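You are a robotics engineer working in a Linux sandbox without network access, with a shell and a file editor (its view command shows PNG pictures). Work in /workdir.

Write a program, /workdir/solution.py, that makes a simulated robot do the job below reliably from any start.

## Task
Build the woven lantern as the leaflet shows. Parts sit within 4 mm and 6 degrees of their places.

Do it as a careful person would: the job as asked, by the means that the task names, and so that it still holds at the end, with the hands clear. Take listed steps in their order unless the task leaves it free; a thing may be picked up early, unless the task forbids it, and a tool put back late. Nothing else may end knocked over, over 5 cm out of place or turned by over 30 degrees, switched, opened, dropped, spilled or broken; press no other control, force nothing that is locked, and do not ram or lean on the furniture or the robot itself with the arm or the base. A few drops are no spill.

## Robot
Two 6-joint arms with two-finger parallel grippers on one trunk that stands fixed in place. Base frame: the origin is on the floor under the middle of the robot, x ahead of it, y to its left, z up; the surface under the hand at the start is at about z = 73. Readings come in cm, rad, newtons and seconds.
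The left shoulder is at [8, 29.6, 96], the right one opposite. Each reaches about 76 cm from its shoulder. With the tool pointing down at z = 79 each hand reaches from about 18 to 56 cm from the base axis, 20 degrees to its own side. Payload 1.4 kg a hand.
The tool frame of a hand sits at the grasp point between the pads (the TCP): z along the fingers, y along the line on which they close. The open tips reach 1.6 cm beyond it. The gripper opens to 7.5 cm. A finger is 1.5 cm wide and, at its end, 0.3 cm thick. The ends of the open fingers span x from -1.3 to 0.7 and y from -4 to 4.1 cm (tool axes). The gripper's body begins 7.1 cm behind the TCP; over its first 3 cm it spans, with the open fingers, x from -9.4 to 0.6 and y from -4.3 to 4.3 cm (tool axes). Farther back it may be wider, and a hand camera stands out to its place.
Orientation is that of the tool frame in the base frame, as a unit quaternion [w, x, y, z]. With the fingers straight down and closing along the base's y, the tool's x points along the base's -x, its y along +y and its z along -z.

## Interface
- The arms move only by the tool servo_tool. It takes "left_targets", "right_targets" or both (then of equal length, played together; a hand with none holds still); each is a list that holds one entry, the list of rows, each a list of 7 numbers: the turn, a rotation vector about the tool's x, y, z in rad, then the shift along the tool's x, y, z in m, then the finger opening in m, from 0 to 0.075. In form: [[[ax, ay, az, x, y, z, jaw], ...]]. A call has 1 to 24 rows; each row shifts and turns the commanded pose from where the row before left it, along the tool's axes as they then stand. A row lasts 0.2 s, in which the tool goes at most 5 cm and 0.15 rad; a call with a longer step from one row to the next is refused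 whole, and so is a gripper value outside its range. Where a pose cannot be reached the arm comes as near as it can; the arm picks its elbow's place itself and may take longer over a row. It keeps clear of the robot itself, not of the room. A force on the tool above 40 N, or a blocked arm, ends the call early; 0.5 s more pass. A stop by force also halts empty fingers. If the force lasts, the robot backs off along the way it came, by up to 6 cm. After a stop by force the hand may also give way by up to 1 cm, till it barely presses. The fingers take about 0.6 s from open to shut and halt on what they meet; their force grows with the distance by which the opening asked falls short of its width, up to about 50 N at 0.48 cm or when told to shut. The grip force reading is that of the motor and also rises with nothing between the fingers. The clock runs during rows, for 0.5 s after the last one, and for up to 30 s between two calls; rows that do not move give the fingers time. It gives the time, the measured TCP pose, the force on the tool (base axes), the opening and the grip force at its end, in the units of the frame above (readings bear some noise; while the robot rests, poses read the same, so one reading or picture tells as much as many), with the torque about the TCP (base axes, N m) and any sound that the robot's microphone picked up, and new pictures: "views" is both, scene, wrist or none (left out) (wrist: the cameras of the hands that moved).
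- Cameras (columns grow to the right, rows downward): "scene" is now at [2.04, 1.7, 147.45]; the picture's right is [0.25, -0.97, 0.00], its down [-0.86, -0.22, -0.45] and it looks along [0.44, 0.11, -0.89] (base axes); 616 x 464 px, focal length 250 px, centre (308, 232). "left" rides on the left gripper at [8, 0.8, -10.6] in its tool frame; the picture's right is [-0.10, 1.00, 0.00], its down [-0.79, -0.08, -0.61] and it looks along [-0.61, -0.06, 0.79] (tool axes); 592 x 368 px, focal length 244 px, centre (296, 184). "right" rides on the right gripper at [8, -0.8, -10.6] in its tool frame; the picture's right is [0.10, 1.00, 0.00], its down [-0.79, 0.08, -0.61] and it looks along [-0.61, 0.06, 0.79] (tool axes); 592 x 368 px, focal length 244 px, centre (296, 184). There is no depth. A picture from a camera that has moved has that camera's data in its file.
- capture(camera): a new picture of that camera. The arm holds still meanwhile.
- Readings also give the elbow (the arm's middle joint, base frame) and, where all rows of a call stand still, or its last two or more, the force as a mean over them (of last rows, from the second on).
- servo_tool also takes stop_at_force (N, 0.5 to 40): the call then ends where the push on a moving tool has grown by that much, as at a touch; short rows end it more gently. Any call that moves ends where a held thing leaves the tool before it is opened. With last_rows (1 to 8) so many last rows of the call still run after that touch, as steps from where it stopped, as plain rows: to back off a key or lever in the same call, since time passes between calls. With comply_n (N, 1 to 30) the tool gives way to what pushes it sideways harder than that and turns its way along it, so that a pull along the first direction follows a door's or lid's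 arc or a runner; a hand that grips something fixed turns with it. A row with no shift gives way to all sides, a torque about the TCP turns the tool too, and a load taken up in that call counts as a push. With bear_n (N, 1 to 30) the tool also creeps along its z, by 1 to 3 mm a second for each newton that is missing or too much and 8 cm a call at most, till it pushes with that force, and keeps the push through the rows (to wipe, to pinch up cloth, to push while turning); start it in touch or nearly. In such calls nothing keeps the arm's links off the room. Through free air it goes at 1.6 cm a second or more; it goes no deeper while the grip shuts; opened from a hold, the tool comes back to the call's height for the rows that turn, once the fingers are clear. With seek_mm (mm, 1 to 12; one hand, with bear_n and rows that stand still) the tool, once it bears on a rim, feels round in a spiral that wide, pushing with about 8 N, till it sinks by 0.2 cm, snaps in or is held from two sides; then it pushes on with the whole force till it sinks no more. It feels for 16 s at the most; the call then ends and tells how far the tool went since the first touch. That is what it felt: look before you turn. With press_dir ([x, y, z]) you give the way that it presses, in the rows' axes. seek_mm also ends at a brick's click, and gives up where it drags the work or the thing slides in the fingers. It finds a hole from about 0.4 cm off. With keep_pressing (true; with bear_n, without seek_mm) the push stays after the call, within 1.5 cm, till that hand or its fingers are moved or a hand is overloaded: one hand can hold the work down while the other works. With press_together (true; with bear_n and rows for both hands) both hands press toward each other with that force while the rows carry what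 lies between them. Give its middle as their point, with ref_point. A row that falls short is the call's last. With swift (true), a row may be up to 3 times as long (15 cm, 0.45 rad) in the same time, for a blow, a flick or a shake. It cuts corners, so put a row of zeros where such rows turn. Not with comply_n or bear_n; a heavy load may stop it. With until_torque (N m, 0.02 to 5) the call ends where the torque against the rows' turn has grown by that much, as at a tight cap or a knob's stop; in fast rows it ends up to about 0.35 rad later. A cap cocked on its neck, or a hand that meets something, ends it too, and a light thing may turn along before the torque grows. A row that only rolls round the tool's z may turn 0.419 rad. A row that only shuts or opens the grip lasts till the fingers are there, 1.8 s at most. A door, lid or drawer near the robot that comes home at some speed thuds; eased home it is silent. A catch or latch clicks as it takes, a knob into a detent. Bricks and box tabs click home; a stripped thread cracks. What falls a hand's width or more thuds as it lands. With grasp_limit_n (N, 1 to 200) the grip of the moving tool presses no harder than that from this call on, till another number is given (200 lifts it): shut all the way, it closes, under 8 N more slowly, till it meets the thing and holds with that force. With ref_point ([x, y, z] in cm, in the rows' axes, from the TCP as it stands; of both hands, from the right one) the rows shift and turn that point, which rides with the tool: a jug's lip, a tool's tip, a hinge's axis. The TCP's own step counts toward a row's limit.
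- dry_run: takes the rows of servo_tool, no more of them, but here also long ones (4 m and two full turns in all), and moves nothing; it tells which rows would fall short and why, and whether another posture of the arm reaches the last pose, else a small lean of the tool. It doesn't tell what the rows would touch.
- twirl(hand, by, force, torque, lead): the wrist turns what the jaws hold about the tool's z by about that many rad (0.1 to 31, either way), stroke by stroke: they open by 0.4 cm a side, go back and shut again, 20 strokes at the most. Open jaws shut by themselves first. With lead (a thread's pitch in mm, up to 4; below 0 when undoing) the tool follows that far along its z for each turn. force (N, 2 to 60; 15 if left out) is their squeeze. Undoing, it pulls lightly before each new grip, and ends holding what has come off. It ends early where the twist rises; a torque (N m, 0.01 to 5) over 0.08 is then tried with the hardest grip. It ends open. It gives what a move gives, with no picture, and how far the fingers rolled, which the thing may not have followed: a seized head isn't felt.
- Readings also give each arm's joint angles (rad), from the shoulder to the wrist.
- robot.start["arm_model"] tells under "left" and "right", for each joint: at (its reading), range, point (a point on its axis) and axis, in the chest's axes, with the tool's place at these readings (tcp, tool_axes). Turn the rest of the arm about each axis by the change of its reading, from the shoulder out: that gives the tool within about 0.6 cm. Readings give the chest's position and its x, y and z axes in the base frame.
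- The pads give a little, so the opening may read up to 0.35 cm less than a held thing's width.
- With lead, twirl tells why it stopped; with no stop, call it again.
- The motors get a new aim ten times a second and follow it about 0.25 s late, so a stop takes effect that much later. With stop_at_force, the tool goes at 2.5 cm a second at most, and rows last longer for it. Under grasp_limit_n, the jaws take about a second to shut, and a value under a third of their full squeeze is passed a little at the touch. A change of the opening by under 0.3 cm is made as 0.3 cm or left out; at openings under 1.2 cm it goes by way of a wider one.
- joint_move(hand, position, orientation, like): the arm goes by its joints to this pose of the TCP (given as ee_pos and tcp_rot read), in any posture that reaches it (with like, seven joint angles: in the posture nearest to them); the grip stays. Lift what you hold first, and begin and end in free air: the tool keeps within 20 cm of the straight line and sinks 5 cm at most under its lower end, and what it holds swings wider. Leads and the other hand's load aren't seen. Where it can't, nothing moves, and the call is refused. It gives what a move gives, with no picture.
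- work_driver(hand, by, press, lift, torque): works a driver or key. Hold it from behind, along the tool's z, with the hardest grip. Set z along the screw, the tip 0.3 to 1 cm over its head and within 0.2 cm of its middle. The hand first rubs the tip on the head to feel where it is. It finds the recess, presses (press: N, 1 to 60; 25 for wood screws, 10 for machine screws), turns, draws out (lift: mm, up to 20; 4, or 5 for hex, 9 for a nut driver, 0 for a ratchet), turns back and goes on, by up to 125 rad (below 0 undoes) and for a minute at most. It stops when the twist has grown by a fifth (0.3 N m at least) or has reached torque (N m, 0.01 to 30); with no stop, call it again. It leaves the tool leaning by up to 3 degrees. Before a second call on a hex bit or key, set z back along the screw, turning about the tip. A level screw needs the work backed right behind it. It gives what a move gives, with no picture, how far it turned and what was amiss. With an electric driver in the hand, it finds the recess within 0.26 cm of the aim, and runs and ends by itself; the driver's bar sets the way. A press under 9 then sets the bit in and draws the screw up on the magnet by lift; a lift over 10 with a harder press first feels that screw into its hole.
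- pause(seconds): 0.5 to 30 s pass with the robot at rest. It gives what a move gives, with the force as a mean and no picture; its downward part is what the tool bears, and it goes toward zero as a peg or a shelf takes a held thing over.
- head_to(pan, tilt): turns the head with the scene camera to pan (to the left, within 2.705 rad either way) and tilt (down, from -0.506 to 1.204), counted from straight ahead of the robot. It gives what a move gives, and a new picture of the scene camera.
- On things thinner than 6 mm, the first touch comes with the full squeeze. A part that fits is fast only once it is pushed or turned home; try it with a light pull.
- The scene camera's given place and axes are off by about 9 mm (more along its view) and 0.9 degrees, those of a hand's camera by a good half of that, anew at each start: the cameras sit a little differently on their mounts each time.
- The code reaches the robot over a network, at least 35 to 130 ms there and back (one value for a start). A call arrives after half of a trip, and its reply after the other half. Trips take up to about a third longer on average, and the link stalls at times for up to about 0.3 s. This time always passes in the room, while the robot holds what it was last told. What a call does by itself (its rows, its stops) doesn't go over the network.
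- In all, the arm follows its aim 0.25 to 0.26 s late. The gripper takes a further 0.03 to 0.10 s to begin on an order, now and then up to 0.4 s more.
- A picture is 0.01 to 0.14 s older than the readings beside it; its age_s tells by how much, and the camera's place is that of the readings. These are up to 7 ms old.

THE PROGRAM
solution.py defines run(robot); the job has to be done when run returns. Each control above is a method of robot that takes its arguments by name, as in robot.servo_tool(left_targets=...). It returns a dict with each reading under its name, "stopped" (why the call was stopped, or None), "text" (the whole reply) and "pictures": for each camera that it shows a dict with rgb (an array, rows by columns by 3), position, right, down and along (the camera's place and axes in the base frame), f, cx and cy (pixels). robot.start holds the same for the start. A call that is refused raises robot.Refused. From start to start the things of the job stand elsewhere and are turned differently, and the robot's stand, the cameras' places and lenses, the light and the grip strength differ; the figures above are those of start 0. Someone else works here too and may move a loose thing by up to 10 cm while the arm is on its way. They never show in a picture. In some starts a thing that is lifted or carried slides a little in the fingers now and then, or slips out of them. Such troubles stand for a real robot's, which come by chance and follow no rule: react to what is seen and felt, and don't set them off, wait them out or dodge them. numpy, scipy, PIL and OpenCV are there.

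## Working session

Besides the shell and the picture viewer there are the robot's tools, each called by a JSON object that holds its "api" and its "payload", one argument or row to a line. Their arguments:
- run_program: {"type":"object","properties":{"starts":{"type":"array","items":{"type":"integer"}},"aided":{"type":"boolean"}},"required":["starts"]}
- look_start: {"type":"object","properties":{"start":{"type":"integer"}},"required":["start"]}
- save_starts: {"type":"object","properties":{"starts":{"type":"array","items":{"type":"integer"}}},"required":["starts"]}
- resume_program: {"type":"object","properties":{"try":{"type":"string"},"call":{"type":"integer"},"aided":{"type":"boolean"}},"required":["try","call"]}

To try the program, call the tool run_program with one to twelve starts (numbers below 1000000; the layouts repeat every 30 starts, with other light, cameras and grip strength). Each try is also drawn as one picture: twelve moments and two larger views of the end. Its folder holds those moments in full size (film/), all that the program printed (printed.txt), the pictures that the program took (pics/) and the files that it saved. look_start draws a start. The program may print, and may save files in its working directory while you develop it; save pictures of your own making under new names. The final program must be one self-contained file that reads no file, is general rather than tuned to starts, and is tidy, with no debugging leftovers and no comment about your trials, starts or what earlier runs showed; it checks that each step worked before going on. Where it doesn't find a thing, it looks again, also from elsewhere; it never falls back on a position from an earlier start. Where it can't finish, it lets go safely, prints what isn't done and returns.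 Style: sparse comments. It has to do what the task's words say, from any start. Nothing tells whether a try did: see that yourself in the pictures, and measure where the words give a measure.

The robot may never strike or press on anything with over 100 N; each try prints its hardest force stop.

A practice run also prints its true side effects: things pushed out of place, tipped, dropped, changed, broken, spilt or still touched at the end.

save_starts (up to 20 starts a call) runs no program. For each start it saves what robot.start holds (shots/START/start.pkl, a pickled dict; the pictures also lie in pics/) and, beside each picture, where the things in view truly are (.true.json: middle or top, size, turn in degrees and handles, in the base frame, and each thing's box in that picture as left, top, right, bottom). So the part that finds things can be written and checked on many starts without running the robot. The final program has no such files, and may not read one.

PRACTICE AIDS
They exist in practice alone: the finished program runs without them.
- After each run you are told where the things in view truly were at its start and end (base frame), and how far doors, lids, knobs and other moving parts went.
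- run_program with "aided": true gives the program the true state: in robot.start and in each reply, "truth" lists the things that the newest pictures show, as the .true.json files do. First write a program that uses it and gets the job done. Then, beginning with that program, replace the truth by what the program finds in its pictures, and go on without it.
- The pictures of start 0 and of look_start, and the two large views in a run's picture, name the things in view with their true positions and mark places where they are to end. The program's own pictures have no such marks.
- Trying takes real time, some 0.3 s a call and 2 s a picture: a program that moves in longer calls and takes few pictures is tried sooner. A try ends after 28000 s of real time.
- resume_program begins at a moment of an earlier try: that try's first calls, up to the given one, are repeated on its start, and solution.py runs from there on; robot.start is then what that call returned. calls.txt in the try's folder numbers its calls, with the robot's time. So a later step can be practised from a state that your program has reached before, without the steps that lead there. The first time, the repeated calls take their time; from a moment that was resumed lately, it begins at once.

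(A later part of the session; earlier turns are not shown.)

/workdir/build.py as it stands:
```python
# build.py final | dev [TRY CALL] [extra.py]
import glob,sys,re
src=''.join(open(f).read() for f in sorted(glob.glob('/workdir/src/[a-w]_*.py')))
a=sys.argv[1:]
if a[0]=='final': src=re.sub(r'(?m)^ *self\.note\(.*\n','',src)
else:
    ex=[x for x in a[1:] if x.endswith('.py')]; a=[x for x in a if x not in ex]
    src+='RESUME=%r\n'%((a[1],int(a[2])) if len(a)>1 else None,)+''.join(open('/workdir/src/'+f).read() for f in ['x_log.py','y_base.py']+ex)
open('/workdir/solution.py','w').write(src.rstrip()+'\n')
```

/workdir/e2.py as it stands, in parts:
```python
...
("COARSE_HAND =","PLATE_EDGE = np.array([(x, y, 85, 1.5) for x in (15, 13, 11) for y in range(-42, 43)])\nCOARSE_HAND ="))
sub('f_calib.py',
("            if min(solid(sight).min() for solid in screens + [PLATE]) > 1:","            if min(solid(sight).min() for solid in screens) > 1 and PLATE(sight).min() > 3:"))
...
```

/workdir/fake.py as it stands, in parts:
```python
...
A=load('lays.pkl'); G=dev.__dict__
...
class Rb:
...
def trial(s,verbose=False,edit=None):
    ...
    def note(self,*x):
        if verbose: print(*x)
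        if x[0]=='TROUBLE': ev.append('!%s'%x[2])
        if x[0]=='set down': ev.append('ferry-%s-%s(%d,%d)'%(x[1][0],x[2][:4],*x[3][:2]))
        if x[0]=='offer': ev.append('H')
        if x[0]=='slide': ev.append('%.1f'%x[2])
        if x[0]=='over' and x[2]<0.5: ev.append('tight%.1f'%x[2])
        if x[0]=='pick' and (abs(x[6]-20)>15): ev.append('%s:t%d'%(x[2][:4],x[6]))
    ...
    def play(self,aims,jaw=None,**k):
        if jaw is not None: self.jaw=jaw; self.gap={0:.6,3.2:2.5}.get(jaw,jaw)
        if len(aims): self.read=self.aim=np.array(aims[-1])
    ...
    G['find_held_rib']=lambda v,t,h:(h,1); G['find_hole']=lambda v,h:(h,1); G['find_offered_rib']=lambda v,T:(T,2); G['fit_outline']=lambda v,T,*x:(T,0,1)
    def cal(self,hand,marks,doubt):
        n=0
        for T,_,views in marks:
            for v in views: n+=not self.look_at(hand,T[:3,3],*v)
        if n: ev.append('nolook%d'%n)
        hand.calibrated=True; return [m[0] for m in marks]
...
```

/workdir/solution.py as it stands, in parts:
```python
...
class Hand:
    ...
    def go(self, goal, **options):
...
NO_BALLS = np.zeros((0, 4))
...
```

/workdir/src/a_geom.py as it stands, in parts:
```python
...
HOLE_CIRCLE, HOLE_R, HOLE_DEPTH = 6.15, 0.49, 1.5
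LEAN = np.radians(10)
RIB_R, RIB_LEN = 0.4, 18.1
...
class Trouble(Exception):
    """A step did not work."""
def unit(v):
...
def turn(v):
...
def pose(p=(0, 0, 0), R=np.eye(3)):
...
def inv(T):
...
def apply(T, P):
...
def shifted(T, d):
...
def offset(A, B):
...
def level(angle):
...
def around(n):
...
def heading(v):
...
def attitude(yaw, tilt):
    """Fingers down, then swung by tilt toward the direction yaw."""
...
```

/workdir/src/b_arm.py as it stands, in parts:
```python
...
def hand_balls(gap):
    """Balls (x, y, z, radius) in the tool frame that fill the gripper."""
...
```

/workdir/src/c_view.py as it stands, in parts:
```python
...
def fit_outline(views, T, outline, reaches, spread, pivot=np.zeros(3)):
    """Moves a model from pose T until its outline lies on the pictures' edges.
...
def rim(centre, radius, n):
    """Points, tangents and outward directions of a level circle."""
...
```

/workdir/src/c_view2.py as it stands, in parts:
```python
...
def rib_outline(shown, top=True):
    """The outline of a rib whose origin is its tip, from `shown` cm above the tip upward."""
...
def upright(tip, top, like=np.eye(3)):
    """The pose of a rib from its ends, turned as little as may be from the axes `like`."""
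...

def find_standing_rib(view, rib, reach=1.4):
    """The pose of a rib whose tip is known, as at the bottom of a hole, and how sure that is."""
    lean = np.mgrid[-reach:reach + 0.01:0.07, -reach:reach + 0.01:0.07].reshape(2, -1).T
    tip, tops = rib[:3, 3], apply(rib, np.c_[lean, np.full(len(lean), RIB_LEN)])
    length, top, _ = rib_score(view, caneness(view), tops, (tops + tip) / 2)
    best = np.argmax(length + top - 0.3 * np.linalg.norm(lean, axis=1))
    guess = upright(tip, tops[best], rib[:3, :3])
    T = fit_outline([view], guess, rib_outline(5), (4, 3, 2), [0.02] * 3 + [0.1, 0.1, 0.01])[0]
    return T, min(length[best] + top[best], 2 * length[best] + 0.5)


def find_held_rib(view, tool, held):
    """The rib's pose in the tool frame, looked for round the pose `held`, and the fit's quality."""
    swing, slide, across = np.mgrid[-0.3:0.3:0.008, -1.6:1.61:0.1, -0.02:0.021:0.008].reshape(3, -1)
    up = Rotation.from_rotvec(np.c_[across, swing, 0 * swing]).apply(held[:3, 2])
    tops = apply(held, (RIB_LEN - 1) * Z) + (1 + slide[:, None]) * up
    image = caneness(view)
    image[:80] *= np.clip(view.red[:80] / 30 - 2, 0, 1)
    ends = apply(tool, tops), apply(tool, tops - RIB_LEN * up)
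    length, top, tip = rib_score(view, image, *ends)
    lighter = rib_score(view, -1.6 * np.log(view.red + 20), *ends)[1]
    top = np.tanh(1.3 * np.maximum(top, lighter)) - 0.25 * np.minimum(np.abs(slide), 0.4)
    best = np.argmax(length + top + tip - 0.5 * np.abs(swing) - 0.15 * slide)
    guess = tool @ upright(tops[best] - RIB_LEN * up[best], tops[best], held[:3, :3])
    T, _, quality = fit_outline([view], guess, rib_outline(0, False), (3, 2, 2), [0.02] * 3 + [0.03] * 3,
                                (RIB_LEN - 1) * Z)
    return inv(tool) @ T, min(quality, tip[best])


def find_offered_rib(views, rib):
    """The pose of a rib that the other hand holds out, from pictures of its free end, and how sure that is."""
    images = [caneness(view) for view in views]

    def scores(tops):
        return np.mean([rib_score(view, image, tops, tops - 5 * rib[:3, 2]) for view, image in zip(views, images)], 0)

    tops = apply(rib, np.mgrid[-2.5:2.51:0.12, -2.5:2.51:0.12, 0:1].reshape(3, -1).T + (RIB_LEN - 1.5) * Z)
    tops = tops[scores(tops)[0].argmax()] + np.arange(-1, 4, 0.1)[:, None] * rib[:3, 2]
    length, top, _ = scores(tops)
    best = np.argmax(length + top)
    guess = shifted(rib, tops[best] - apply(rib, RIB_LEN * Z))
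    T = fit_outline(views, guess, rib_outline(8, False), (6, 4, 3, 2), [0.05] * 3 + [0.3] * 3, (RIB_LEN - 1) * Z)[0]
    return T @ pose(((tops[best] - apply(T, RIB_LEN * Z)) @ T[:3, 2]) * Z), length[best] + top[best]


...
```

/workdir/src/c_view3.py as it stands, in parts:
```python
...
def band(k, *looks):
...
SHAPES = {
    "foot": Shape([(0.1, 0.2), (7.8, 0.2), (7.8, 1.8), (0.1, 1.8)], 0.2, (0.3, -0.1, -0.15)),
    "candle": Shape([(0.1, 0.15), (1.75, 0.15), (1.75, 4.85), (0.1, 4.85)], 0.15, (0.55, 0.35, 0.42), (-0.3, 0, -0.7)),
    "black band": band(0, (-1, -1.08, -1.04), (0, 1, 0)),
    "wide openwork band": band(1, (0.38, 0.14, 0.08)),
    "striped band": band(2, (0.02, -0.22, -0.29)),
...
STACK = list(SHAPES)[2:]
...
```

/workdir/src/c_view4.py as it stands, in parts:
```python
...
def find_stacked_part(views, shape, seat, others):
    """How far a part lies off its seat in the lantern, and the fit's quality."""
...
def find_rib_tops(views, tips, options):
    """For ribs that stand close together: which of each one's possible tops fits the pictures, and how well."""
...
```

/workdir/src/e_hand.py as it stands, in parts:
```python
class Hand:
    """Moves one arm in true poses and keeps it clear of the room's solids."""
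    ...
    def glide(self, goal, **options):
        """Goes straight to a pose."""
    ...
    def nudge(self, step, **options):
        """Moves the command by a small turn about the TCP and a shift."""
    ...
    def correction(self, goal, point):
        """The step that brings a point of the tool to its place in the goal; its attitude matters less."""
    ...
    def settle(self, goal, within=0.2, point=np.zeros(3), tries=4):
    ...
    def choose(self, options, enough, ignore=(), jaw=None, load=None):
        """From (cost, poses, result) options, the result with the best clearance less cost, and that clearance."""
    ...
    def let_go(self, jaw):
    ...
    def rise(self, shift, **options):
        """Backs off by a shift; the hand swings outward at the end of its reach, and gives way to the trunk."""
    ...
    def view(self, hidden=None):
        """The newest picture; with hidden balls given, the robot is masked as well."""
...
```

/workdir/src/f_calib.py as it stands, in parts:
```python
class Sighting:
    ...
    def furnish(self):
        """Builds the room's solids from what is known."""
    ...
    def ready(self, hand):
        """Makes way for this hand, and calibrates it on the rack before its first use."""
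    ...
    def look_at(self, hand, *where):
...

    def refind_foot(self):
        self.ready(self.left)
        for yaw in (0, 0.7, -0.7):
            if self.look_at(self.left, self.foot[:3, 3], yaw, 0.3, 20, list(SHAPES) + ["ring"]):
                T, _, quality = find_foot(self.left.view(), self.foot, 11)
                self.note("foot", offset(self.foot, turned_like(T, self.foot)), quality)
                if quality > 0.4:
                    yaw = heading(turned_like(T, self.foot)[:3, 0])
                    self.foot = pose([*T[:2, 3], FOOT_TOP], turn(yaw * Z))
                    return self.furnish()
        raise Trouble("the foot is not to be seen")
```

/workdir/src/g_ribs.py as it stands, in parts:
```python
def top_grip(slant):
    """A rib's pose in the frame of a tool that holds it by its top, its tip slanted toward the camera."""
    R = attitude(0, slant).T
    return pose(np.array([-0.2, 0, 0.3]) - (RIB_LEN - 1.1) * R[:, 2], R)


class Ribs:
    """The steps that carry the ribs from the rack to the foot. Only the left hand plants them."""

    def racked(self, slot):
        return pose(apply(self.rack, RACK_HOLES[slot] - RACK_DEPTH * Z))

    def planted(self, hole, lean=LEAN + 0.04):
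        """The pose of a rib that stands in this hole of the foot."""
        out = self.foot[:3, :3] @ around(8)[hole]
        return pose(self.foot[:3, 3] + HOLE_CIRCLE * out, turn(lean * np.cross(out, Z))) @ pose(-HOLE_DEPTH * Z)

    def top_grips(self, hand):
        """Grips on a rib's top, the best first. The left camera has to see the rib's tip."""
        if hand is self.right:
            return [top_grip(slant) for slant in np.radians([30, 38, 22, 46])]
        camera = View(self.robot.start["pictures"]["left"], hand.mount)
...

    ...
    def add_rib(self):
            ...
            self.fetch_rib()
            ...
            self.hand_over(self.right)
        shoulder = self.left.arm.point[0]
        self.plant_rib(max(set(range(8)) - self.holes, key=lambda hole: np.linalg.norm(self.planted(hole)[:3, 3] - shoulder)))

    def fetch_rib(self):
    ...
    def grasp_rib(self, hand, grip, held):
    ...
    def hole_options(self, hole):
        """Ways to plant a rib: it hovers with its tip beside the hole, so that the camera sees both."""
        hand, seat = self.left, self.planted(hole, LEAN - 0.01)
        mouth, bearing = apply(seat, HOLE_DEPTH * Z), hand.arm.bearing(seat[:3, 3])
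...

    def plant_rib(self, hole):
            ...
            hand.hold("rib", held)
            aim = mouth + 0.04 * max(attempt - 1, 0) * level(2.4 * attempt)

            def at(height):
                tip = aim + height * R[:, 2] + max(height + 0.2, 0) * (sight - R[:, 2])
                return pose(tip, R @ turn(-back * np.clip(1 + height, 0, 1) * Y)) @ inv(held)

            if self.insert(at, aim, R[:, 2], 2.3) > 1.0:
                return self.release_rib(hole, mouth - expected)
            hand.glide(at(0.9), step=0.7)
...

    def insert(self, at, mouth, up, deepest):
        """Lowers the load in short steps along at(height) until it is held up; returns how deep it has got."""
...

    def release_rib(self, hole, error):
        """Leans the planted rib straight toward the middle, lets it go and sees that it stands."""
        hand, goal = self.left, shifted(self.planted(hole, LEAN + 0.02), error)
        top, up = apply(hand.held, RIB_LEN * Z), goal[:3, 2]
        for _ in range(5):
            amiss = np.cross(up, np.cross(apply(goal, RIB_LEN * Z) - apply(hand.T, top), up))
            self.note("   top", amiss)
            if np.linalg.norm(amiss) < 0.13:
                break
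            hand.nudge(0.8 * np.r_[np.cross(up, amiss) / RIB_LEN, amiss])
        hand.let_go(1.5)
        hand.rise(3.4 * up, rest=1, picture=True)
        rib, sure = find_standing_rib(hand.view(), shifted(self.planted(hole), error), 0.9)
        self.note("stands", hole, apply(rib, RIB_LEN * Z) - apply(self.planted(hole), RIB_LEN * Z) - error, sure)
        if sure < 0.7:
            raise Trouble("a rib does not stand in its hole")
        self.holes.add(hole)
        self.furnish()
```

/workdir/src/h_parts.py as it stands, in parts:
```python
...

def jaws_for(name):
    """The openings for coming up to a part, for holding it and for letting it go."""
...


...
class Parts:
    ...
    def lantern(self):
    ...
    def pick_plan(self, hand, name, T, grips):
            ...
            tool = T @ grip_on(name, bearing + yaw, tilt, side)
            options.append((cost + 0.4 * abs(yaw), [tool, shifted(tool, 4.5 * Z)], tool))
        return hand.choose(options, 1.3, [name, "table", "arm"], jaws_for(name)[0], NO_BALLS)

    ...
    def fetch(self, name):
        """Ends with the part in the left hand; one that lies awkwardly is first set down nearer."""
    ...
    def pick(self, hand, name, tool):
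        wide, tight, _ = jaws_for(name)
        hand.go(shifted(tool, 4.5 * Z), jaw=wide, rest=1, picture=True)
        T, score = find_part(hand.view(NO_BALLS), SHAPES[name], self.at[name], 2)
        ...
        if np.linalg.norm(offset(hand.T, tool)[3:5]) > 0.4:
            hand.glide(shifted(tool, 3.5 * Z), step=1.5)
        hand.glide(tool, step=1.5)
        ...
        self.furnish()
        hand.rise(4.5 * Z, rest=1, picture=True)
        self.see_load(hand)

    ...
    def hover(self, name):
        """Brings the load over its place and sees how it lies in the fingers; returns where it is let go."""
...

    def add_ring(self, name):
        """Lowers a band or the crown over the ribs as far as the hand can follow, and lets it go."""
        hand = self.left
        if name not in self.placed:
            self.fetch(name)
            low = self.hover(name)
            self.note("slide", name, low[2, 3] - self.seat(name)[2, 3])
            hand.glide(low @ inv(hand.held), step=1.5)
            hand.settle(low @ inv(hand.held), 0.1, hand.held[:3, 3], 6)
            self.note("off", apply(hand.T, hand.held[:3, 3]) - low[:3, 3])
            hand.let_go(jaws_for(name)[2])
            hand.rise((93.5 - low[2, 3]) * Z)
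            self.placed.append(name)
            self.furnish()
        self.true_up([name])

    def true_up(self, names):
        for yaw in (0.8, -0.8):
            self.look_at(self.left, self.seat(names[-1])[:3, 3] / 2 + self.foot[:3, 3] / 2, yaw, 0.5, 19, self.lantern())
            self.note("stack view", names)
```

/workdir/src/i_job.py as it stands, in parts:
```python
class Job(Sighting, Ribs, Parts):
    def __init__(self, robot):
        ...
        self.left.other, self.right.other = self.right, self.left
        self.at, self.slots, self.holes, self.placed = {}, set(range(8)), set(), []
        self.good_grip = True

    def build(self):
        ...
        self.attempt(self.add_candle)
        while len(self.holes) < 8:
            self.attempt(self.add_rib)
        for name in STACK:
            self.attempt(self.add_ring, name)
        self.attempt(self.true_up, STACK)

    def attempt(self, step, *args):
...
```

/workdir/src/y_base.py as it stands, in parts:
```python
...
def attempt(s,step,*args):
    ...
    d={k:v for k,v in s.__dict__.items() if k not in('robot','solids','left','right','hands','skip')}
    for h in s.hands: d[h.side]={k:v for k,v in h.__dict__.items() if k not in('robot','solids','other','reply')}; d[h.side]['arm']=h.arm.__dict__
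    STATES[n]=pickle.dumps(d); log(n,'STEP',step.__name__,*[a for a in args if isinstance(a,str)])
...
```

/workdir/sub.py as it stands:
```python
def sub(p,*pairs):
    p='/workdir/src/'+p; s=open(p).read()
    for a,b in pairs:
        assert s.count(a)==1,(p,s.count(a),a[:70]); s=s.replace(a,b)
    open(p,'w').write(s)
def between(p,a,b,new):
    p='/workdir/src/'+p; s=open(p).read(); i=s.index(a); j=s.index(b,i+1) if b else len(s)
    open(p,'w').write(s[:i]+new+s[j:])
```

```bash
cd /workdir && cat > e3.py <<'E'
from sub import *
sub('c_view2.py',
("def find_standing_rib(",'''def fit_rib(views, guess, outline, *how):
    T, _, quality = fit_outline(views, guess, outline, *how)
    return upright(T[:3, 3], apply(T, Z), guess[:3, :3]), quality


def find_standing_rib('''),
("T = fit_outline([view], guess, rib_outline(5)","T = fit_rib([view], guess, rib_outline(5)"),
("""    T, _, quality = fit_outline([view], guess, rib_outline(0, False), (3, 2, 2), [0.02] * 3 + [0.03] * 3,
                                (RIB_LEN - 1) * Z)
""","""    T, quality = fit_rib([view], guess, rib_outline(0, False), (3, 2, 2), [0.02] * 3 + [0.03] * 3, (RIB_LEN - 1) * Z)
"""),
("T = fit_outline(views, guess, rib_outline(8","T = fit_rib(views, guess, rib_outline(8"))
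sub('f_calib.py',("    def refind_foot(self):",'''    def lantern_views(self):
        """Pictures of the lantern from two sides, set right by the foot's rim."""
        hand, where = self.left, (0.3, 25, self.lantern())
        self.ready(hand)
        views = [hand.view(NO_BALLS) for yaw in (0.8, -0.8) if self.look_at(hand, self.foot[:3, 3], yaw, *where)]
        foot, quality = anchor(views, self.foot, [self.solids[name] for name in self.placed])
        self.note("anchor", offset(self.foot, foot)[3:5], round(quality, 2))
        if len(views) < 2 or quality < 0.2:
            raise Trouble("the foot is not in its place")
        self.foot = foot
        self.furnish()
        return views

    def refind_foot(self):'''))
between('g_ribs.py',"def top_grip(","class Ribs",'''def top_grip(slant, point=(-0.2, 0, 0.3), depth=1.1):
    """A rib's pose in the frame of a tool that holds it by its top, its tip slanted toward the camera."""
    R = attitude(0, slant).T
    return pose(point - (RIB_LEN - depth) * R[:, 2], R)


''')
between('g_ribs.py',"    def planted(","    def top_grips(",'''    def planted(self, hole, more=0.04, sideways=None):
        """The pose of a rib that stands in this hole of the foot, and leans by more than the hole does."""
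        out = self.foot[:3, :3] @ around(8)[hole]
        sideways = self.holes.get(hole, 0) if sideways is None else sideways
        R = turn((LEAN + more) * np.cross(out, Z) - sideways * out)
        return pose(self.foot[:3, 3] + HOLE_CIRCLE * out, R) @ pose(-HOLE_DEPTH * Z)

''')
sub('g_ribs.py',
("""        shoulder = self.left.arm.point[0]
        self.plant_rib(max(set(range(8)) - self.holes, key=lambda hole: np.linalg.norm(self.planted(hole)[:3, 3] - shoulder)))
""","""        far = lambda hole: np.linalg.norm(self.planted(hole)[:3, 3] - self.left.arm.point[0])
        self.plant_rib(max(set(range(8)) - set(self.holes), key=far))
"""),
("self.planted(hole, LEAN - 0.01)","self.planted(hole, -0.01)"),
("""            aim = mouth + 0.04 * max(attempt - 1, 0) * level(2.4 * attempt)

            def at(height):
                tip = aim + height * R[:, 2] + max(height + 0.2, 0) * (sight - R[:, 2])
                return pose(tip, R @ turn(-back * np.clip(1 + height, 0, 1) * Y)) @ inv(held)

            if self.insert(at, aim, R[:, 2], 2.3) > 1.0:
""","""            aim, inward = mouth + 0.04 * max(attempt - 1, 0) * level(2.4 * attempt), unit(np.cross(Z, R[:, 2]))

            def at(height):
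                tip, deep = aim + height * R[:, 2] + max(height + 0.2, 0) * (sight - R[:, 2]), np.clip(-height, 0, 1)
                return pose(tip, turn(0.03 * deep * inward) @ R @ turn(back * (deep - 1) * Y)) @ inv(held)

            if self.insert(at, aim, R[:, 2], 2.3) > 0.72:
"""))
between('g_ribs.py',"    def release_rib(",None,'''    def release_rib(self, hole, error):
        """Leans the planted rib straight toward the middle, lets it go and sees that it stands."""
        hand, goal = self.left, shifted(self.planted(hole, 0.03), error)
        top, up = apply(hand.held, RIB_LEN * Z), goal[:3, 2]
        for _ in range(5):
            amiss = np.cross(up, np.cross(apply(goal, RIB_LEN * Z) - apply(hand.T, top), up))
            self.note("   top", amiss)
            if np.linalg.norm(amiss) < 0.14:
                break
            hand.nudge(0.7 * np.r_[np.cross(up, amiss) / RIB_LEN, amiss])
        hand.let_go(1.6)
        hand.rise(3.4 * up, rest=1, picture=True)
        rib, sure = find_standing_rib(hand.view(), shifted(self.planted(hole), error), 0.9)
        self.note("stands", hole, apply(rib, RIB_LEN * Z) - apply(self.planted(hole), RIB_LEN * Z) - error, sure)
        if sure < 0.6:
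            raise Trouble("a rib does not stand in its hole")
        self.holes[hole] = 0
        self.furnish()

    def true_ribs(self):
        """Whether all ribs stand straight; those that have slid sideways in their holes are set right."""
        if len(self.holes) < 8:
            return False
        views, leans = self.lantern_views(), np.mgrid[0.02:0.061:0.01, -0.08:0.081:0.004].reshape(2, -1).T
        tops = [np.array([apply(self.planted(hole, *lean), RIB_LEN * Z) for lean in leans]) for hole in range(8)]
        picks, fits = find_rib_tops(views, [self.planted(hole, 0.04, 0)[:3, 3] for hole in range(8)], tops)
        self.holes = {hole: leans[picks[hole], 1] for hole in range(8) if fits[hole] > 0.3}
        self.note("leans", 7.55 * leans[picks, 1], np.array(fits))
        self.furnish()
        crooked = [hole for hole, sideways in self.holes.items() if abs(sideways) > 0.022]
        for hole in sorted(crooked, key=lambda hole: -abs(self.holes[hole])):
            self.straighten(hole)
        return len(self.holes) == 8 and not crooked

    def straighten(self, hole):
        """Takes a planted rib by its top, with one finger inside the circle of ribs and one outside."""
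        hand, rib, options = self.left, self.planted(hole, 0.025), []
        bearing, out = hand.arm.bearing(rib[:3, 3]), heading(rib[:3, 3] - self.foot[:3, 3])
        for yaw, slant, x in itertools.product(np.radians(np.arange(-100, 101, 10)), (0.2, 0.45, 0), (-0.1, 0.3, -0.6)):
            held, askew = top_grip(slant, (x, 0, 0.8), 0.4), abs(np.cos(bearing + yaw - out))
            tool = rib @ pose(R=turn((bearing + yaw) * Z)) @ inv(held)
            cost = 0.1 * abs(yaw) + 0.5 * askew + 0.3 * abs(x + 0.1) + 0.2 * abs(slant - 0.2)
            options.append((cost, [shifted(tool, 3 * Z), tool], (tool, held)))
        choice, room = hand.choose(options, 0.6, [("rib", hole)], 2.0)
        if room < 0:
            return
        tool, held = choice
        hand.go(shifted(tool, 3 * Z), margin=1.5, jaw=2.0, rest=1, picture=True)
        seen, sure = find_standing_rib(hand.view(), self.planted(hole), 0.5)
        error = (apply(seen, RIB_LEN * Z) - apply(self.planted(hole), RIB_LEN * Z)) * [1, 1, 0]
        self.note("straighten", hole, round(room, 2), error, round(sure, 2))
        self.grasp_rib(hand, shifted(tool, error), held)
        del self.holes[hole]
        self.good_grip = False
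        self.furnish()
        self.release_rib(hole, error)


''')
between('h_parts.py',"    def add_ring(",None,'''    def add_ring(self, name):
        """Lowers a band or the crown over the ribs as far as the hand can follow, and lets it go."""
        hand = self.left
        if name not in self.placed:
            self.fetch(name)
            low = self.hover(name)
            self.note("slide", name, round(low[2, 3] - self.seat(name)[2, 3], 1))
            hand.glide(low @ inv(hand.held), step=1.5)
            hand.settle(low @ inv(hand.held), 0.1, hand.held[:3, 3], 6)
            self.note("off", apply(hand.T, hand.held[:3, 3]) - low[:3, 3])
            hand.let_go(jaws_for(name)[2])
            hand.rise((93.5 - low[2, 3]) * Z)
            self.placed.append(name)
            self.furnish()
        self.true_up()

    def stack_offsets(self):
        """How far each band, and the crown, lies off the lantern's middle."""
        views, offsets = self.lantern_views(), {}
        for name in self.placed[1:]:
            others = [self.solids[other] for other in self.lantern() if other != name]
            off, quality = find_stacked_part(views, SHAPES[name], self.seat(name), others)
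            self.note("   stack", name, off[:2], round(quality, 2))
            if quality < 0.3 and name == self.placed[-1]:
                self.placed.pop()
                raise Trouble(f"the {name} is not on its seat")
            if quality > 0.3 and name != STACK[0]:
                offsets[name] = off * [1, 1, 0]
        return offsets

    def true_up(self):
        """Pushes what has landed off the middle to its place, from the bottom up. The ribs centre the lowest band."""
        pushed, way, deeper = None, None, 0
        for _ in range(7):
            for name, off in self.stack_offsets().items():
                if np.linalg.norm(off) > (0.23 if name == self.placed[-1] else 0.28):
                    again = name == pushed and unit(off) @ way > 0.7
                    pushed, way, deeper = name, unit(off), again * (deeper + 0.6 * np.linalg.norm(off))
                    if self.push(name, way, deeper):
                        break
                    if np.linalg.norm(off) > 0.38:
                        raise Trouble(f"the {name} lies off the middle, out of the fingers' reach")
            else:
                return
        raise Trouble("the bands do not stay in the middle")

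    def push_options(self, name, way):
        """Poses in which the tips of the shut fingers just touch a seated part, from about this side."""
        seat, balls, bearing = self.seat(name), hand_balls(0), self.left.arm.bearing(self.foot[:3, 3])
        tips, shape = balls[balls[:, 2] > 1], SHAPES[name]
        for aside, yaw, tilt, lean in itertools.product((0, 0.35, -0.35), np.arange(-1.6, 1.7, 0.4), (0, 0.4, 0.8), (0, 0.3, 0.6)):
            out = level(heading(way) + aside)
            R = turn(lean * np.cross(Z, out)) @ attitude(bearing + yaw, tilt)
            tip = tips[np.argmin(tips[:, :3] @ R.T @ out)]
            reach = np.interp(1.2, *shape.profile.T[::-1]) + shape.skin + tip[3]
            T = pose(seat[:3, 3] + 1.2 * Z + reach * out - R @ tip[:3], R)
            gaps = self.solids[name](apply(T, balls[:, :3])) - balls[:, 3]
            if gaps[balls[:, 2] < 0].min() > 0.25:
                T = shifted(T, -gaps.min() * out)
                yield 0.8 * abs(aside) + 0.1 * (abs(yaw) + tilt + abs(lean - 0.3)), [T, shifted(T, 2.2 * out)], (T, out, tip[:3])

    def push(self, name, way, deeper):
        hand = self.left
        choice, room = hand.choose(self.push_options(name, way), 0.8, [name], 0)
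        self.note("push", name, way[:2], round(deeper, 2), round(room, 2))
        if room < 0.4:
            return False
        T, out, tip = choice
        T = shifted(T, -deeper * out)
        hand.go(shifted(T, 2.2 * out), margin=1.5, jaw=0)
        hand.glide(shifted(T, 0.9 * out), step=1)
        for _ in range(7):
            left = (apply(hand.T, tip) - apply(T, tip)) @ out
            self.note("   at", apply(hand.T, tip) - apply(T, tip), round(left, 2))
            if left < 0.07:
                break
            hand.nudge(0.6 * hand.correction(shifted(T, left * out), tip) - np.r_[0, 0, 0, 0.6 * left * out], step=0.5)
        hand.glide(shifted(T, 2.2 * out), step=1)
        return True


''')
sub('i_job.py',("set(range(8)), set(), []","set(range(8)), {}, []"),
("""        while len(self.holes) < 8:
            self.attempt(self.add_rib)
        for name in STACK:
            self.attempt(self.add_ring, name)
        self.attempt(self.true_up, STACK)
""","""        for _ in range(6):
            while len(self.holes) < 8:
                self.attempt(self.add_rib)
            if self.attempt(self.true_ribs):
                break
        for name in STACK:
            self.attempt(self.add_ring, name)
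"""))
E
python3 e3.py; cat > e4.py <<'E'
s=open('fake.py').read()
s=s.replace("""    def cal(self,hand""","""    rng=np.random.default_rng(s); cnt={}
    def anchor(views,foot,sc):
        if 'v' not in cnt:
            cnt['v']=1; d=[v-foot[:3,3] for v in views]; ev.append('V(%s)'%','.join('%d/%d/%d'%(np.degrees(heading(-x)),np.degrees(np.arccos(unit(x)[2])),np.linalg.norm(x)) for x in d))
        return foot,1
    G['anchor']=anchor; Hand.view=lambda s,h=None:(s.T@s.mount)[:3,3]
    def stacked(views,shape,seat,others):
        k=round(seat[2,3]); cnt[k]=cnt.get(k,0)+1
        return (0.35*level(rng.uniform(0,7)) if cnt[k]<4 else np.zeros(3)),1
    G['find_stacked_part']=stacked
    def tops(views,tips,opts):
        cnt['t']=cnt.get('t',0)+1
        return [102+(rng.integers(-14,15) if cnt['t']==1 else 0) for _ in tips],[1]*8
    G['find_rib_tops']=tops
    def cal(self,hand""")
s=s.replace("""        if x[0]=='offer'""","""        if x[0]=='push' and x[4]<0.6: ev.append('P%s%.1f'%(x[1][:2],x[4]))
        if x[0]=='straighten': ev.append('S%.1f'%x[2])
        if x[0]=='leans' and np.any(np.abs(x[1])>0.01): ev.append('L%d'%np.sum(np.abs(x[1])>0.166))
        if x[0]=='offer'""")
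s=s.replace("self.gap={0:.6,3.2:2.5}.get(jaw,jaw)","self.gap={0:.6*(not k.get('margin',0) and not len(aims)),3.2:2.5}.get(jaw,jaw)")
open('fake.py','w').write(s)
E
python3 e4.py; cat fakeall.sh; (python3 fake.py 8 0 & python3 fake.py 23 2; wait) 2>&1 | tail -20
```

```text
export OMP_NUM_THREADS=1 OPENBLAS_NUM_THREADS=1
echo "$@" | tr ' ' '\n' | xargs -P2 -n1 python3 fake.py 2>&1 | sort -n > /tmp/all.txt
    for s in sys.argv[1:]: trial(int(s.strip('v')),'v' in s)
                           ~~~~~^^^^^^^^^^^^^^^^^^^^^^^^^^^^
  File "/workdir/fake.py", line 61, in trial
    try: J.build()
         ~~~~~~~^^
  File "/workdir/src/i_job.py", line 19, in build
    self.attempt(self.add_ring, name)
    ~~~~~~~~~~~~^^^^^^^^^^^^^^^^^^^^^
  File "/workdir/src/i_job.py", line 26, in attempt
    return step(*args)
  File "/workdir/src/h_parts.py", line 220, in add_ring
    self.true_up()
    ~~~~~~~~~~~~^^
  File "/workdir/src/h_parts.py", line 244, in true_up
    if self.push(name, way, deeper):
       ~~~~~~~~~^^^^^^^^^^^^^^^^^^^
  File "/workdir/src/h_parts.py", line 282, in push
    hand.nudge(0.6 * hand.correction(shifted(T, left * out), tip) - np.r_[0, 0, 0, 0.6 * left * out], step=0.5)
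    ~~~~~~~~~~^^^^^^^^^^^^^^^^^^^^^^^^^^^^^^^^^^^^^^^^^^^^^^^^^^^^^^^^^^^^^^^^^^^^^^^^^^^^^^^^^^^^^^^^^^^^^^^^^
TypeError: Hand.nudge() got multiple values for argument 'step'
```

```bash
cd /workdir && python3 - <<'E'
from sub import *
sub('h_parts.py',("np.r_[0, 0, 0, 0.6 * left * out], step=0.5)","np.r_[0, 0, 0, 0.6 * left * out])"))
E
time bash fakeall.sh 8 0 23 2 19 24; cat /tmp/all.txt
```

```text
0 cand:t40 tight0.5 tight0.5 V(38/32/37,-53/32/37) L6 S0.6 S0.4 S0.6 S0.6 S0.4 S0.4 9.2 7.0 5.4 narr:t39 3.0 1.6 0.0 58s
2 H3 tight0.4 V(31/32/36,-60/32/36) L6 S0.5 S0.5 S0.5 S0.5 S0.5 S0.5 9.2 7.0 stri:t39 4.8 3.0 red :t0 1.4 0.0 58s
8 !the candle is out of reach FAIL holes=0 placed=0 2s
19 H tight0.5 H tight0.4 H tight0.4 V(23/32/37,-68/32/37) L4 S0.5 S0.7 S0.6 S0.6 9.2 7.0 stri:t48 5.0 3.0 1.4 0.0 65s
23 H7 tight0.5 H V(18/32/37,-73/32/37) L5 S0.6 S0.5 S0.7 S0.0 S0.4 9.4 7.4 ferry-r-stri(24,-19) 5.4 3.2 1.4 0.0 83s
24 H2 tight0.5 H tight0.3 V(30/32/37,-61/32/37) L3 S0.7 S0.6 S0.7 blac:t48 8.0 7.2 Pwi-inf stri:t48 4.8 3.4 red :t0 1.6 0.0 57s
real	2m55.795s
user	5m24.199s
sys	0m1.865s
```

```bash
cd /workdir && python3 - <<'E'
from sub import *
sub('h_parts.py',
("def jaws_for(name):",'''def way_off(tool):
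    """The shift that takes the tool off a part: up, or back along the fingers where they point at the trunk."""
    return 4.5 * (tool[:3, 2] / tool[2, 2] if tool[0, 2] < -0.3 else Z)


def jaws_for(name):'''),
("""            options.append((cost + 0.4 * abs(yaw), [tool, shifted(tool, 4.5 * Z)], tool))
        return""","""            options.append((cost + 0.4 * abs(yaw), [tool, shifted(tool, way_off(tool))], tool))
        return"""),
("hand.go(shifted(tool, 4.5 * Z), jaw=wide","hand.go(shifted(tool, way_off(tool)), jaw=wide"),
("hand.glide(shifted(tool, 3.5 * Z), step=1.5)","hand.glide(shifted(tool, 0.85 * way_off(tool)), step=1.5)"),
("hand.rise(4.5 * Z, rest=1, picture=True)\n        self.see_load","hand.rise(way_off(tool), rest=1, picture=True)\n        self.see_load"))
E
cat > t17.py <<'E'
from fake import *
for s in (5,8,14,15,20,22):
    Job.add_rib=lambda s:(_ for _ in ()).throw(SystemError)
    print(A[s]['candle']['centre']); trial(s,True)
E
python3 t17.py | grep -v '   in\|held\|^ring\|^candle\|locate' | cut -c1-150
```

```text
[20.3, 8.4, 76.3]
pick left candle [0. 0. 0.] 1 -31.469308362025416 -25.000000000000007
5 cand:t-25 FAIL holes=0 placed=1 2s
[17.9, 13.0, 76.3]
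pick left candle [0. 0. 0.] 1 -5.046428785198231 -24.999999999999996
8 cand:t-24 FAIL holes=0 placed=1 1s
[18.8, -21.3, 76.3]
pick left candle [0. 0. 0.] 1 24.009961002103385 -25.0
14 cand:t-25 FAIL holes=0 placed=1 1s
[20.3, 15.8, 76.3]
pick left candle [0. 0. 0.] 1 -7.258756038203498 -12.0
15 cand:t-12 FAIL holes=0 placed=1 1s
[19.9, 21.6, 76.3]
pick left candle [0. 0. 0.] 1 -31.138972436978854 -24.999999999999996
20 cand:t-24 FAIL holes=0 placed=1 0s
[19.6, 18.0, 76.3]
pick left candle [0. 0. 0.] 1 -3.920876694927294 -11.999999999999998
22 cand:t-11 FAIL holes=0 placed=1 1s
```

```bash
cd /workdir && python3 build.py dev
```

```text
(no output)
```

{"api": "run_program", "payload": {
  "starts": [8,0],
  "aided": true
}}

```text
start 8: the program ran to its end; ended at 0 s after 0 calls; force stops 0; side effects: none; picture: runs/022_start8/film.png
truly, at the start (base frame, cm): drilled lantern foot middle [35.2, 22.2, 74.5], turned 162.0 degrees; battery candle middle [17.9, 13.0, 76.3], turned 82.0 degrees; cane rib middle [40.5, 3.3, 82.5], turned 90.0 degrees; cane rib middle [40.5, -0.9, 82.5], turned 90.0 degrees; cane rib middle [40.5, -5.1, 82.5], turned 90.0 degrees; cane rib middle [40.5, -9.3, 82.5], turned 90.0 degrees; cane rib middle [45.5, 3.3, 82.5], turned 90.0 degrees; cane rib middle [45.5, -0.9, 82.5], turned 90.0 degrees; cane rib middle [45.5, -5.1, 82.5], turned 90.0 degrees; cane rib middle [45.5, -9.3, 82.5], turned 90.0 degrees; black lantern band middle [33.1, 60.5, 74.5], turned 15.0 degrees; wide openwork band middle [38.7, 41.8, 74.5], turned 101.0 degrees; striped lantern band middle [30.3, -22.2, 74.5], turned 91.0 degrees; narrow openwork band middle [53.0, 61.3, 74.5], turned 154.0 degrees; red lantern band middle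 [22.3, 39.1, 74.5], turned -178.0 degrees; black lantern crown middle [26.3, -4.2, 74.3], turned -54.0 degrees
truly, at the end (base frame, cm): drilled lantern foot middle [35.2, 22.2, 74.5], turned 162.0 degrees; battery candle middle [17.9, 13.0, 76.3], turned 82.0 degrees; cane rib middle [40.5, 3.3, 82.5], turned 90.0 degrees; cane rib middle [40.5, -0.9, 82.5], turned 90.0 degrees; cane rib middle [40.5, -5.1, 82.5], turned 90.0 degrees; cane rib middle [40.5, -9.3, 82.5], turned 90.0 degrees; cane rib middle [45.5, 3.3, 82.5], turned 90.0 degrees; cane rib middle [45.5, -0.9, 82.5], turned 90.0 degrees; cane rib middle [45.5, -5.1, 82.5], turned 90.0 degrees; cane rib middle [45.5, -9.3, 82.5], turned 90.0 degrees; black lantern band middle [33.1, 60.5, 74.5], turned 15.0 degrees; wide openwork band middle [38.7, 41.8, 74.5], turned 101.0 degrees; striped lantern band middle [30.3, -22.2, 74.5], turned 91.0 degrees; narrow openwork band middle [53.0, 61.3, 74.5], turned 154.0 degrees; red lantern band middle [22.3, 39.1, 74.5], turned -178.0 degrees; black lantern crown middle [26.3, -4.2, 74.3], turned -54.0 degrees
EXC

start 0: the program ran to its end; ended at 0 s after 0 calls; force stops 0; side effects: none; picture: runs/022_start0/film.png
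truly, at the start (base frame, cm): drilled lantern foot middle [28.8, 28.0, 74.5], turned 21.0 degrees; battery candle middle [59.8, -0.4, 76.3], turned -155.0 degrees; cane rib middle [40.5, 8.3, 82.5], turned 90.0 degrees; cane rib middle [40.5, 4.1, 82.5], turned 90.0 degrees; cane rib middle [40.5, -0.1, 82.5], turned 90.0 degrees; cane rib middle [40.5, -4.3, 82.5], turned 90.0 degrees; cane rib middle [45.5, 8.3, 82.5], turned 90.0 degrees; cane rib middle [45.5, 4.1, 82.5], turned 90.0 degrees; cane rib middle [45.5, -0.1, 82.5], turned 90.0 degrees; cane rib middle [45.5, -4.3, 82.5], turned 90.0 degrees; wide openwork band middle [41.4, 50.1, 74.5], turned -93.0 degrees; striped lantern band middle [29.6, -22.0, 74.5], turned -35.0 degrees; narrow openwork band middle [59.6, 63.4, 74.5], turned 109.0 degrees; red lantern band middle [26.9, 50.8, 74.5], turned 85.0 degrees; black lantern crown middle [30.4, 5.5, 74.3], turned 91.0 degrees; leaflet middle [67.7, 28.3, 86.3], turned -82.0 degrees
truly, at the end (base frame, cm): drilled lantern foot middle [28.8, 28.0, 74.5], turned 21.0 degrees; battery candle middle [59.8, -0.4, 76.3], turned -155.0 degrees; cane rib middle [40.5, 8.3, 82.5], turned 90.0 degrees; cane rib middle [40.5, 4.1, 82.5], turned 90.0 degrees; cane rib middle [40.5, -0.1, 82.5], turned 90.0 degrees; cane rib middle [40.5, -4.3, 82.5], turned 90.0 degrees; cane rib middle [45.5, 8.3, 82.5], turned 90.0 degrees; cane rib middle [45.5, 4.1, 82.5], turned 90.0 degrees; cane rib middle [45.5, -0.1, 82.5], turned 90.0 degrees; cane rib middle [45.5, -4.3, 82.5], turned 90.0 degrees; wide openwork band middle [41.4, 50.1, 74.5], turned -93.0 degrees; striped lantern band middle [29.6, -22.0, 74.5], turned -35.0 degrees; narrow openwork band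 middle [59.6, 63.4, 74.5], turned 109.0 degrees; red lantern band middle [26.9, 50.8, 74.5], turned 85.0 degrees; black lantern crown middle [30.4, 5.5, 74.3], turned 91.0 degrees; leaflet middle [67.7, 28.3, 86.3], turned -82.0 degrees
EXC
```

```bash
cd /workdir && tail -5 runs/022_start0/out.txt
```

```text
  File "solution.py", line 1759, in attempt
    STATES[n]=pickle.dumps(d); log(n,'STEP',step.__name__,*[a for a in args if isinstance(a,str)])
              ~~~~~~~~~~~~^^^
_pickle.PicklingError: Can't pickle <class '<run_path>.Arm'>: import of module '<run_path>' failed
```

```bash
cd /workdir && sed -i "s/('robot','solids','other','reply')/('robot','solids','other','reply','as_read')/" src/y_base.py && python3 build.py dev
```

```text
(no output)
```

{"api": "run_program", "payload": {
  "starts": [8,0],
  "aided": true
}}

```text
start 8: the program ran to its end; ended at 549 s after 345 calls; force stops 0; side effects: none; picture: runs/023_start8/film.png
truly, at the start (base frame, cm): drilled lantern foot middle [35.2, 22.2, 74.5], turned 162.0 degrees; battery candle middle [17.9, 13.0, 76.3], turned 82.0 degrees; cane rib middle [40.5, 3.3, 82.5], turned 90.0 degrees; cane rib middle [40.5, -0.9, 82.5], turned 90.0 degrees; cane rib middle [40.5, -5.1, 82.5], turned 90.0 degrees; cane rib middle [40.5, -9.3, 82.5], turned 90.0 degrees; cane rib middle [45.5, 3.3, 82.5], turned 90.0 degrees; cane rib middle [45.5, -0.9, 82.5], turned 90.0 degrees; cane rib middle [45.5, -5.1, 82.5], turned 90.0 degrees; cane rib middle [45.5, -9.3, 82.5], turned 90.0 degrees; black lantern band middle [33.1, 60.5, 74.5], turned 15.0 degrees; wide openwork band middle [38.7, 41.8, 74.5], turned 101.0 degrees; striped lantern band middle [30.3, -22.2, 74.5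], turned 91.0 degrees; narrow openwork band middle [53.0, 61.3, 74.5], turned 154.0 degrees; red lantern band middle [22.3, 39.1, 74.5], turned -178.0 degrees; black lantern crown middle [26.3, -4.2, 74.3], turned -54.0 degrees
truly, at the end (base frame, cm): drilled lantern foot middle [34.9, 22.0, 74.5], turned 162.0 degrees; battery candle middle [34.9, 22.0, 78.5], turned 151.0 degrees; cane rib middle [40.4, 34.7, 73.4], turned -89.0 degrees; cane rib middle [39.4, 33.9, 73.4], turned -89.0 degrees; cane rib middle [39.3, 21.0, 82.5], turned 83.0 degrees; cane rib middle [37.1, 18.0, 82.5], turned 117.0 degrees; cane rib middle [40.2, 33.1, 73.4], turned 90.0 degrees; cane rib middle [39.1, 23.9, 82.5], turned 120.0 degrees; cane rib middle [36.4, 26.3, 82.5], turned 149.0 degrees; cane rib middle [33.5, 17.6, 82.5], turned -132.0 degrees; black lantern band middle [33.1, 60.5, 74.5], turned 15.0 degrees; wide openwork band middle [38.7, 41.8, 74.5], turned 101.0 degrees; striped lantern band middle [30.3, -22.2, 74.5], turned 91.0 degrees; narrow openwork band middle [53.0, 61.3, 74.5], turned 154.0 degrees; red lantern band middle [22.3, 39.1, 74.5], turned -178.0 degrees; black lantern crown middle [26.3, -4.2, 74.3], turned -54.0 degrees
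Not finished: no rib is in reach. Ribs missing: 3; parts missing: black band, wide openwork band, striped band, narrow openwork band, red band, crown.

start 0: the program ran to its end; ended at 607 s after 159 calls; force stops 0; side effects: none; picture: runs/023_start0/film.png
truly, at the start (base frame, cm): drilled lantern foot middle [28.8, 28.0, 74.5], turned 21.0 degrees; battery candle middle [59.8, -0.4, 76.3], turned -155.0 degrees; cane rib middle [40.5, 8.3, 82.5], turned 90.0 degrees; cane rib middle [40.5, 4.1, 82.5], turned 90.0 degrees; cane rib middle [40.5, -0.1, 82.5], turned 90.0 degrees; cane rib middle [40.5, -4.3, 82.5], turned 90.0 degrees; cane rib middle [45.5, 8.3, 82.5], turned 90.0 degrees; cane rib middle [45.5, 4.1, 82.5], turned 90.0 degrees; cane rib middle [45.5, -0.1, 82.5], turned 90.0 degrees; cane rib middle [45.5, -4.3, 82.5], turned 90.0 degrees; wide openwork band middle [41.4, 50.1, 74.5], turned -93.0 degrees; striped lantern band middle [29.6, -22.0, 74.5], turned -35.0 degrees; narrow openwork band middle [59.6, 63.4, 74.5], turned 109.0 degrees; red lantern band middle [26.9, 50.8, 74.5], turned 85.0 degrees; black lantern crown middle [30.4, 5.5, 74.3], turned 91.0 degrees; leaflet middle [67.7, 28.3, 86.3], turned -82.0 degrees
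truly, at the end (base frame, cm): drilled lantern foot middle [28.8, 28.0, 74.5], turned 21.0 degrees; battery candle middle [28.8, 27.9, 78.5], turned -158.0 degrees; cane rib middle [40.5, 8.3, 82.5], turned 90.0 degrees; cane rib middle [40.5, 4.1, 82.5], turned 90.0 degrees; cane rib middle [40.5, -0.1, 82.5], turned 90.0 degrees; cane rib middle [40.5, -4.3, 82.5], turned 90.0 degrees; cane rib middle [45.5, 8.3, 82.5], turned 90.0 degrees; cane rib middle [45.5, 4.1, 82.5], turned 90.0 degrees; cane rib middle [45.5, -0.1, 82.5], turned 90.0 degrees; cane rib middle [45.5, -4.3, 82.5], turned 90.0 degrees; black lantern band middle [29.3, 68.8, 74.5], turned -123.0 degrees; wide openwork band middle [41.4, 50.1, 74.5], turned -93.0 degrees; striped lantern band middle [29.6, -22.0, 74.5], turned -35.0 degrees; narrow openwork band middle [59.6, 63.4, 74.5], turned 109.0 degrees; red lantern band middle [26.9, 50.8, 74.5], turned 85.0 degrees; black lantern crown middle [30.4, 5.5, 74.3], turned 91.0 degrees
Not finished: the candle is nowhere to be seen. Ribs missing: 8; parts missing: candle, black band, wide openwork band, striped band, narrow openwork band, red band, crown.
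```

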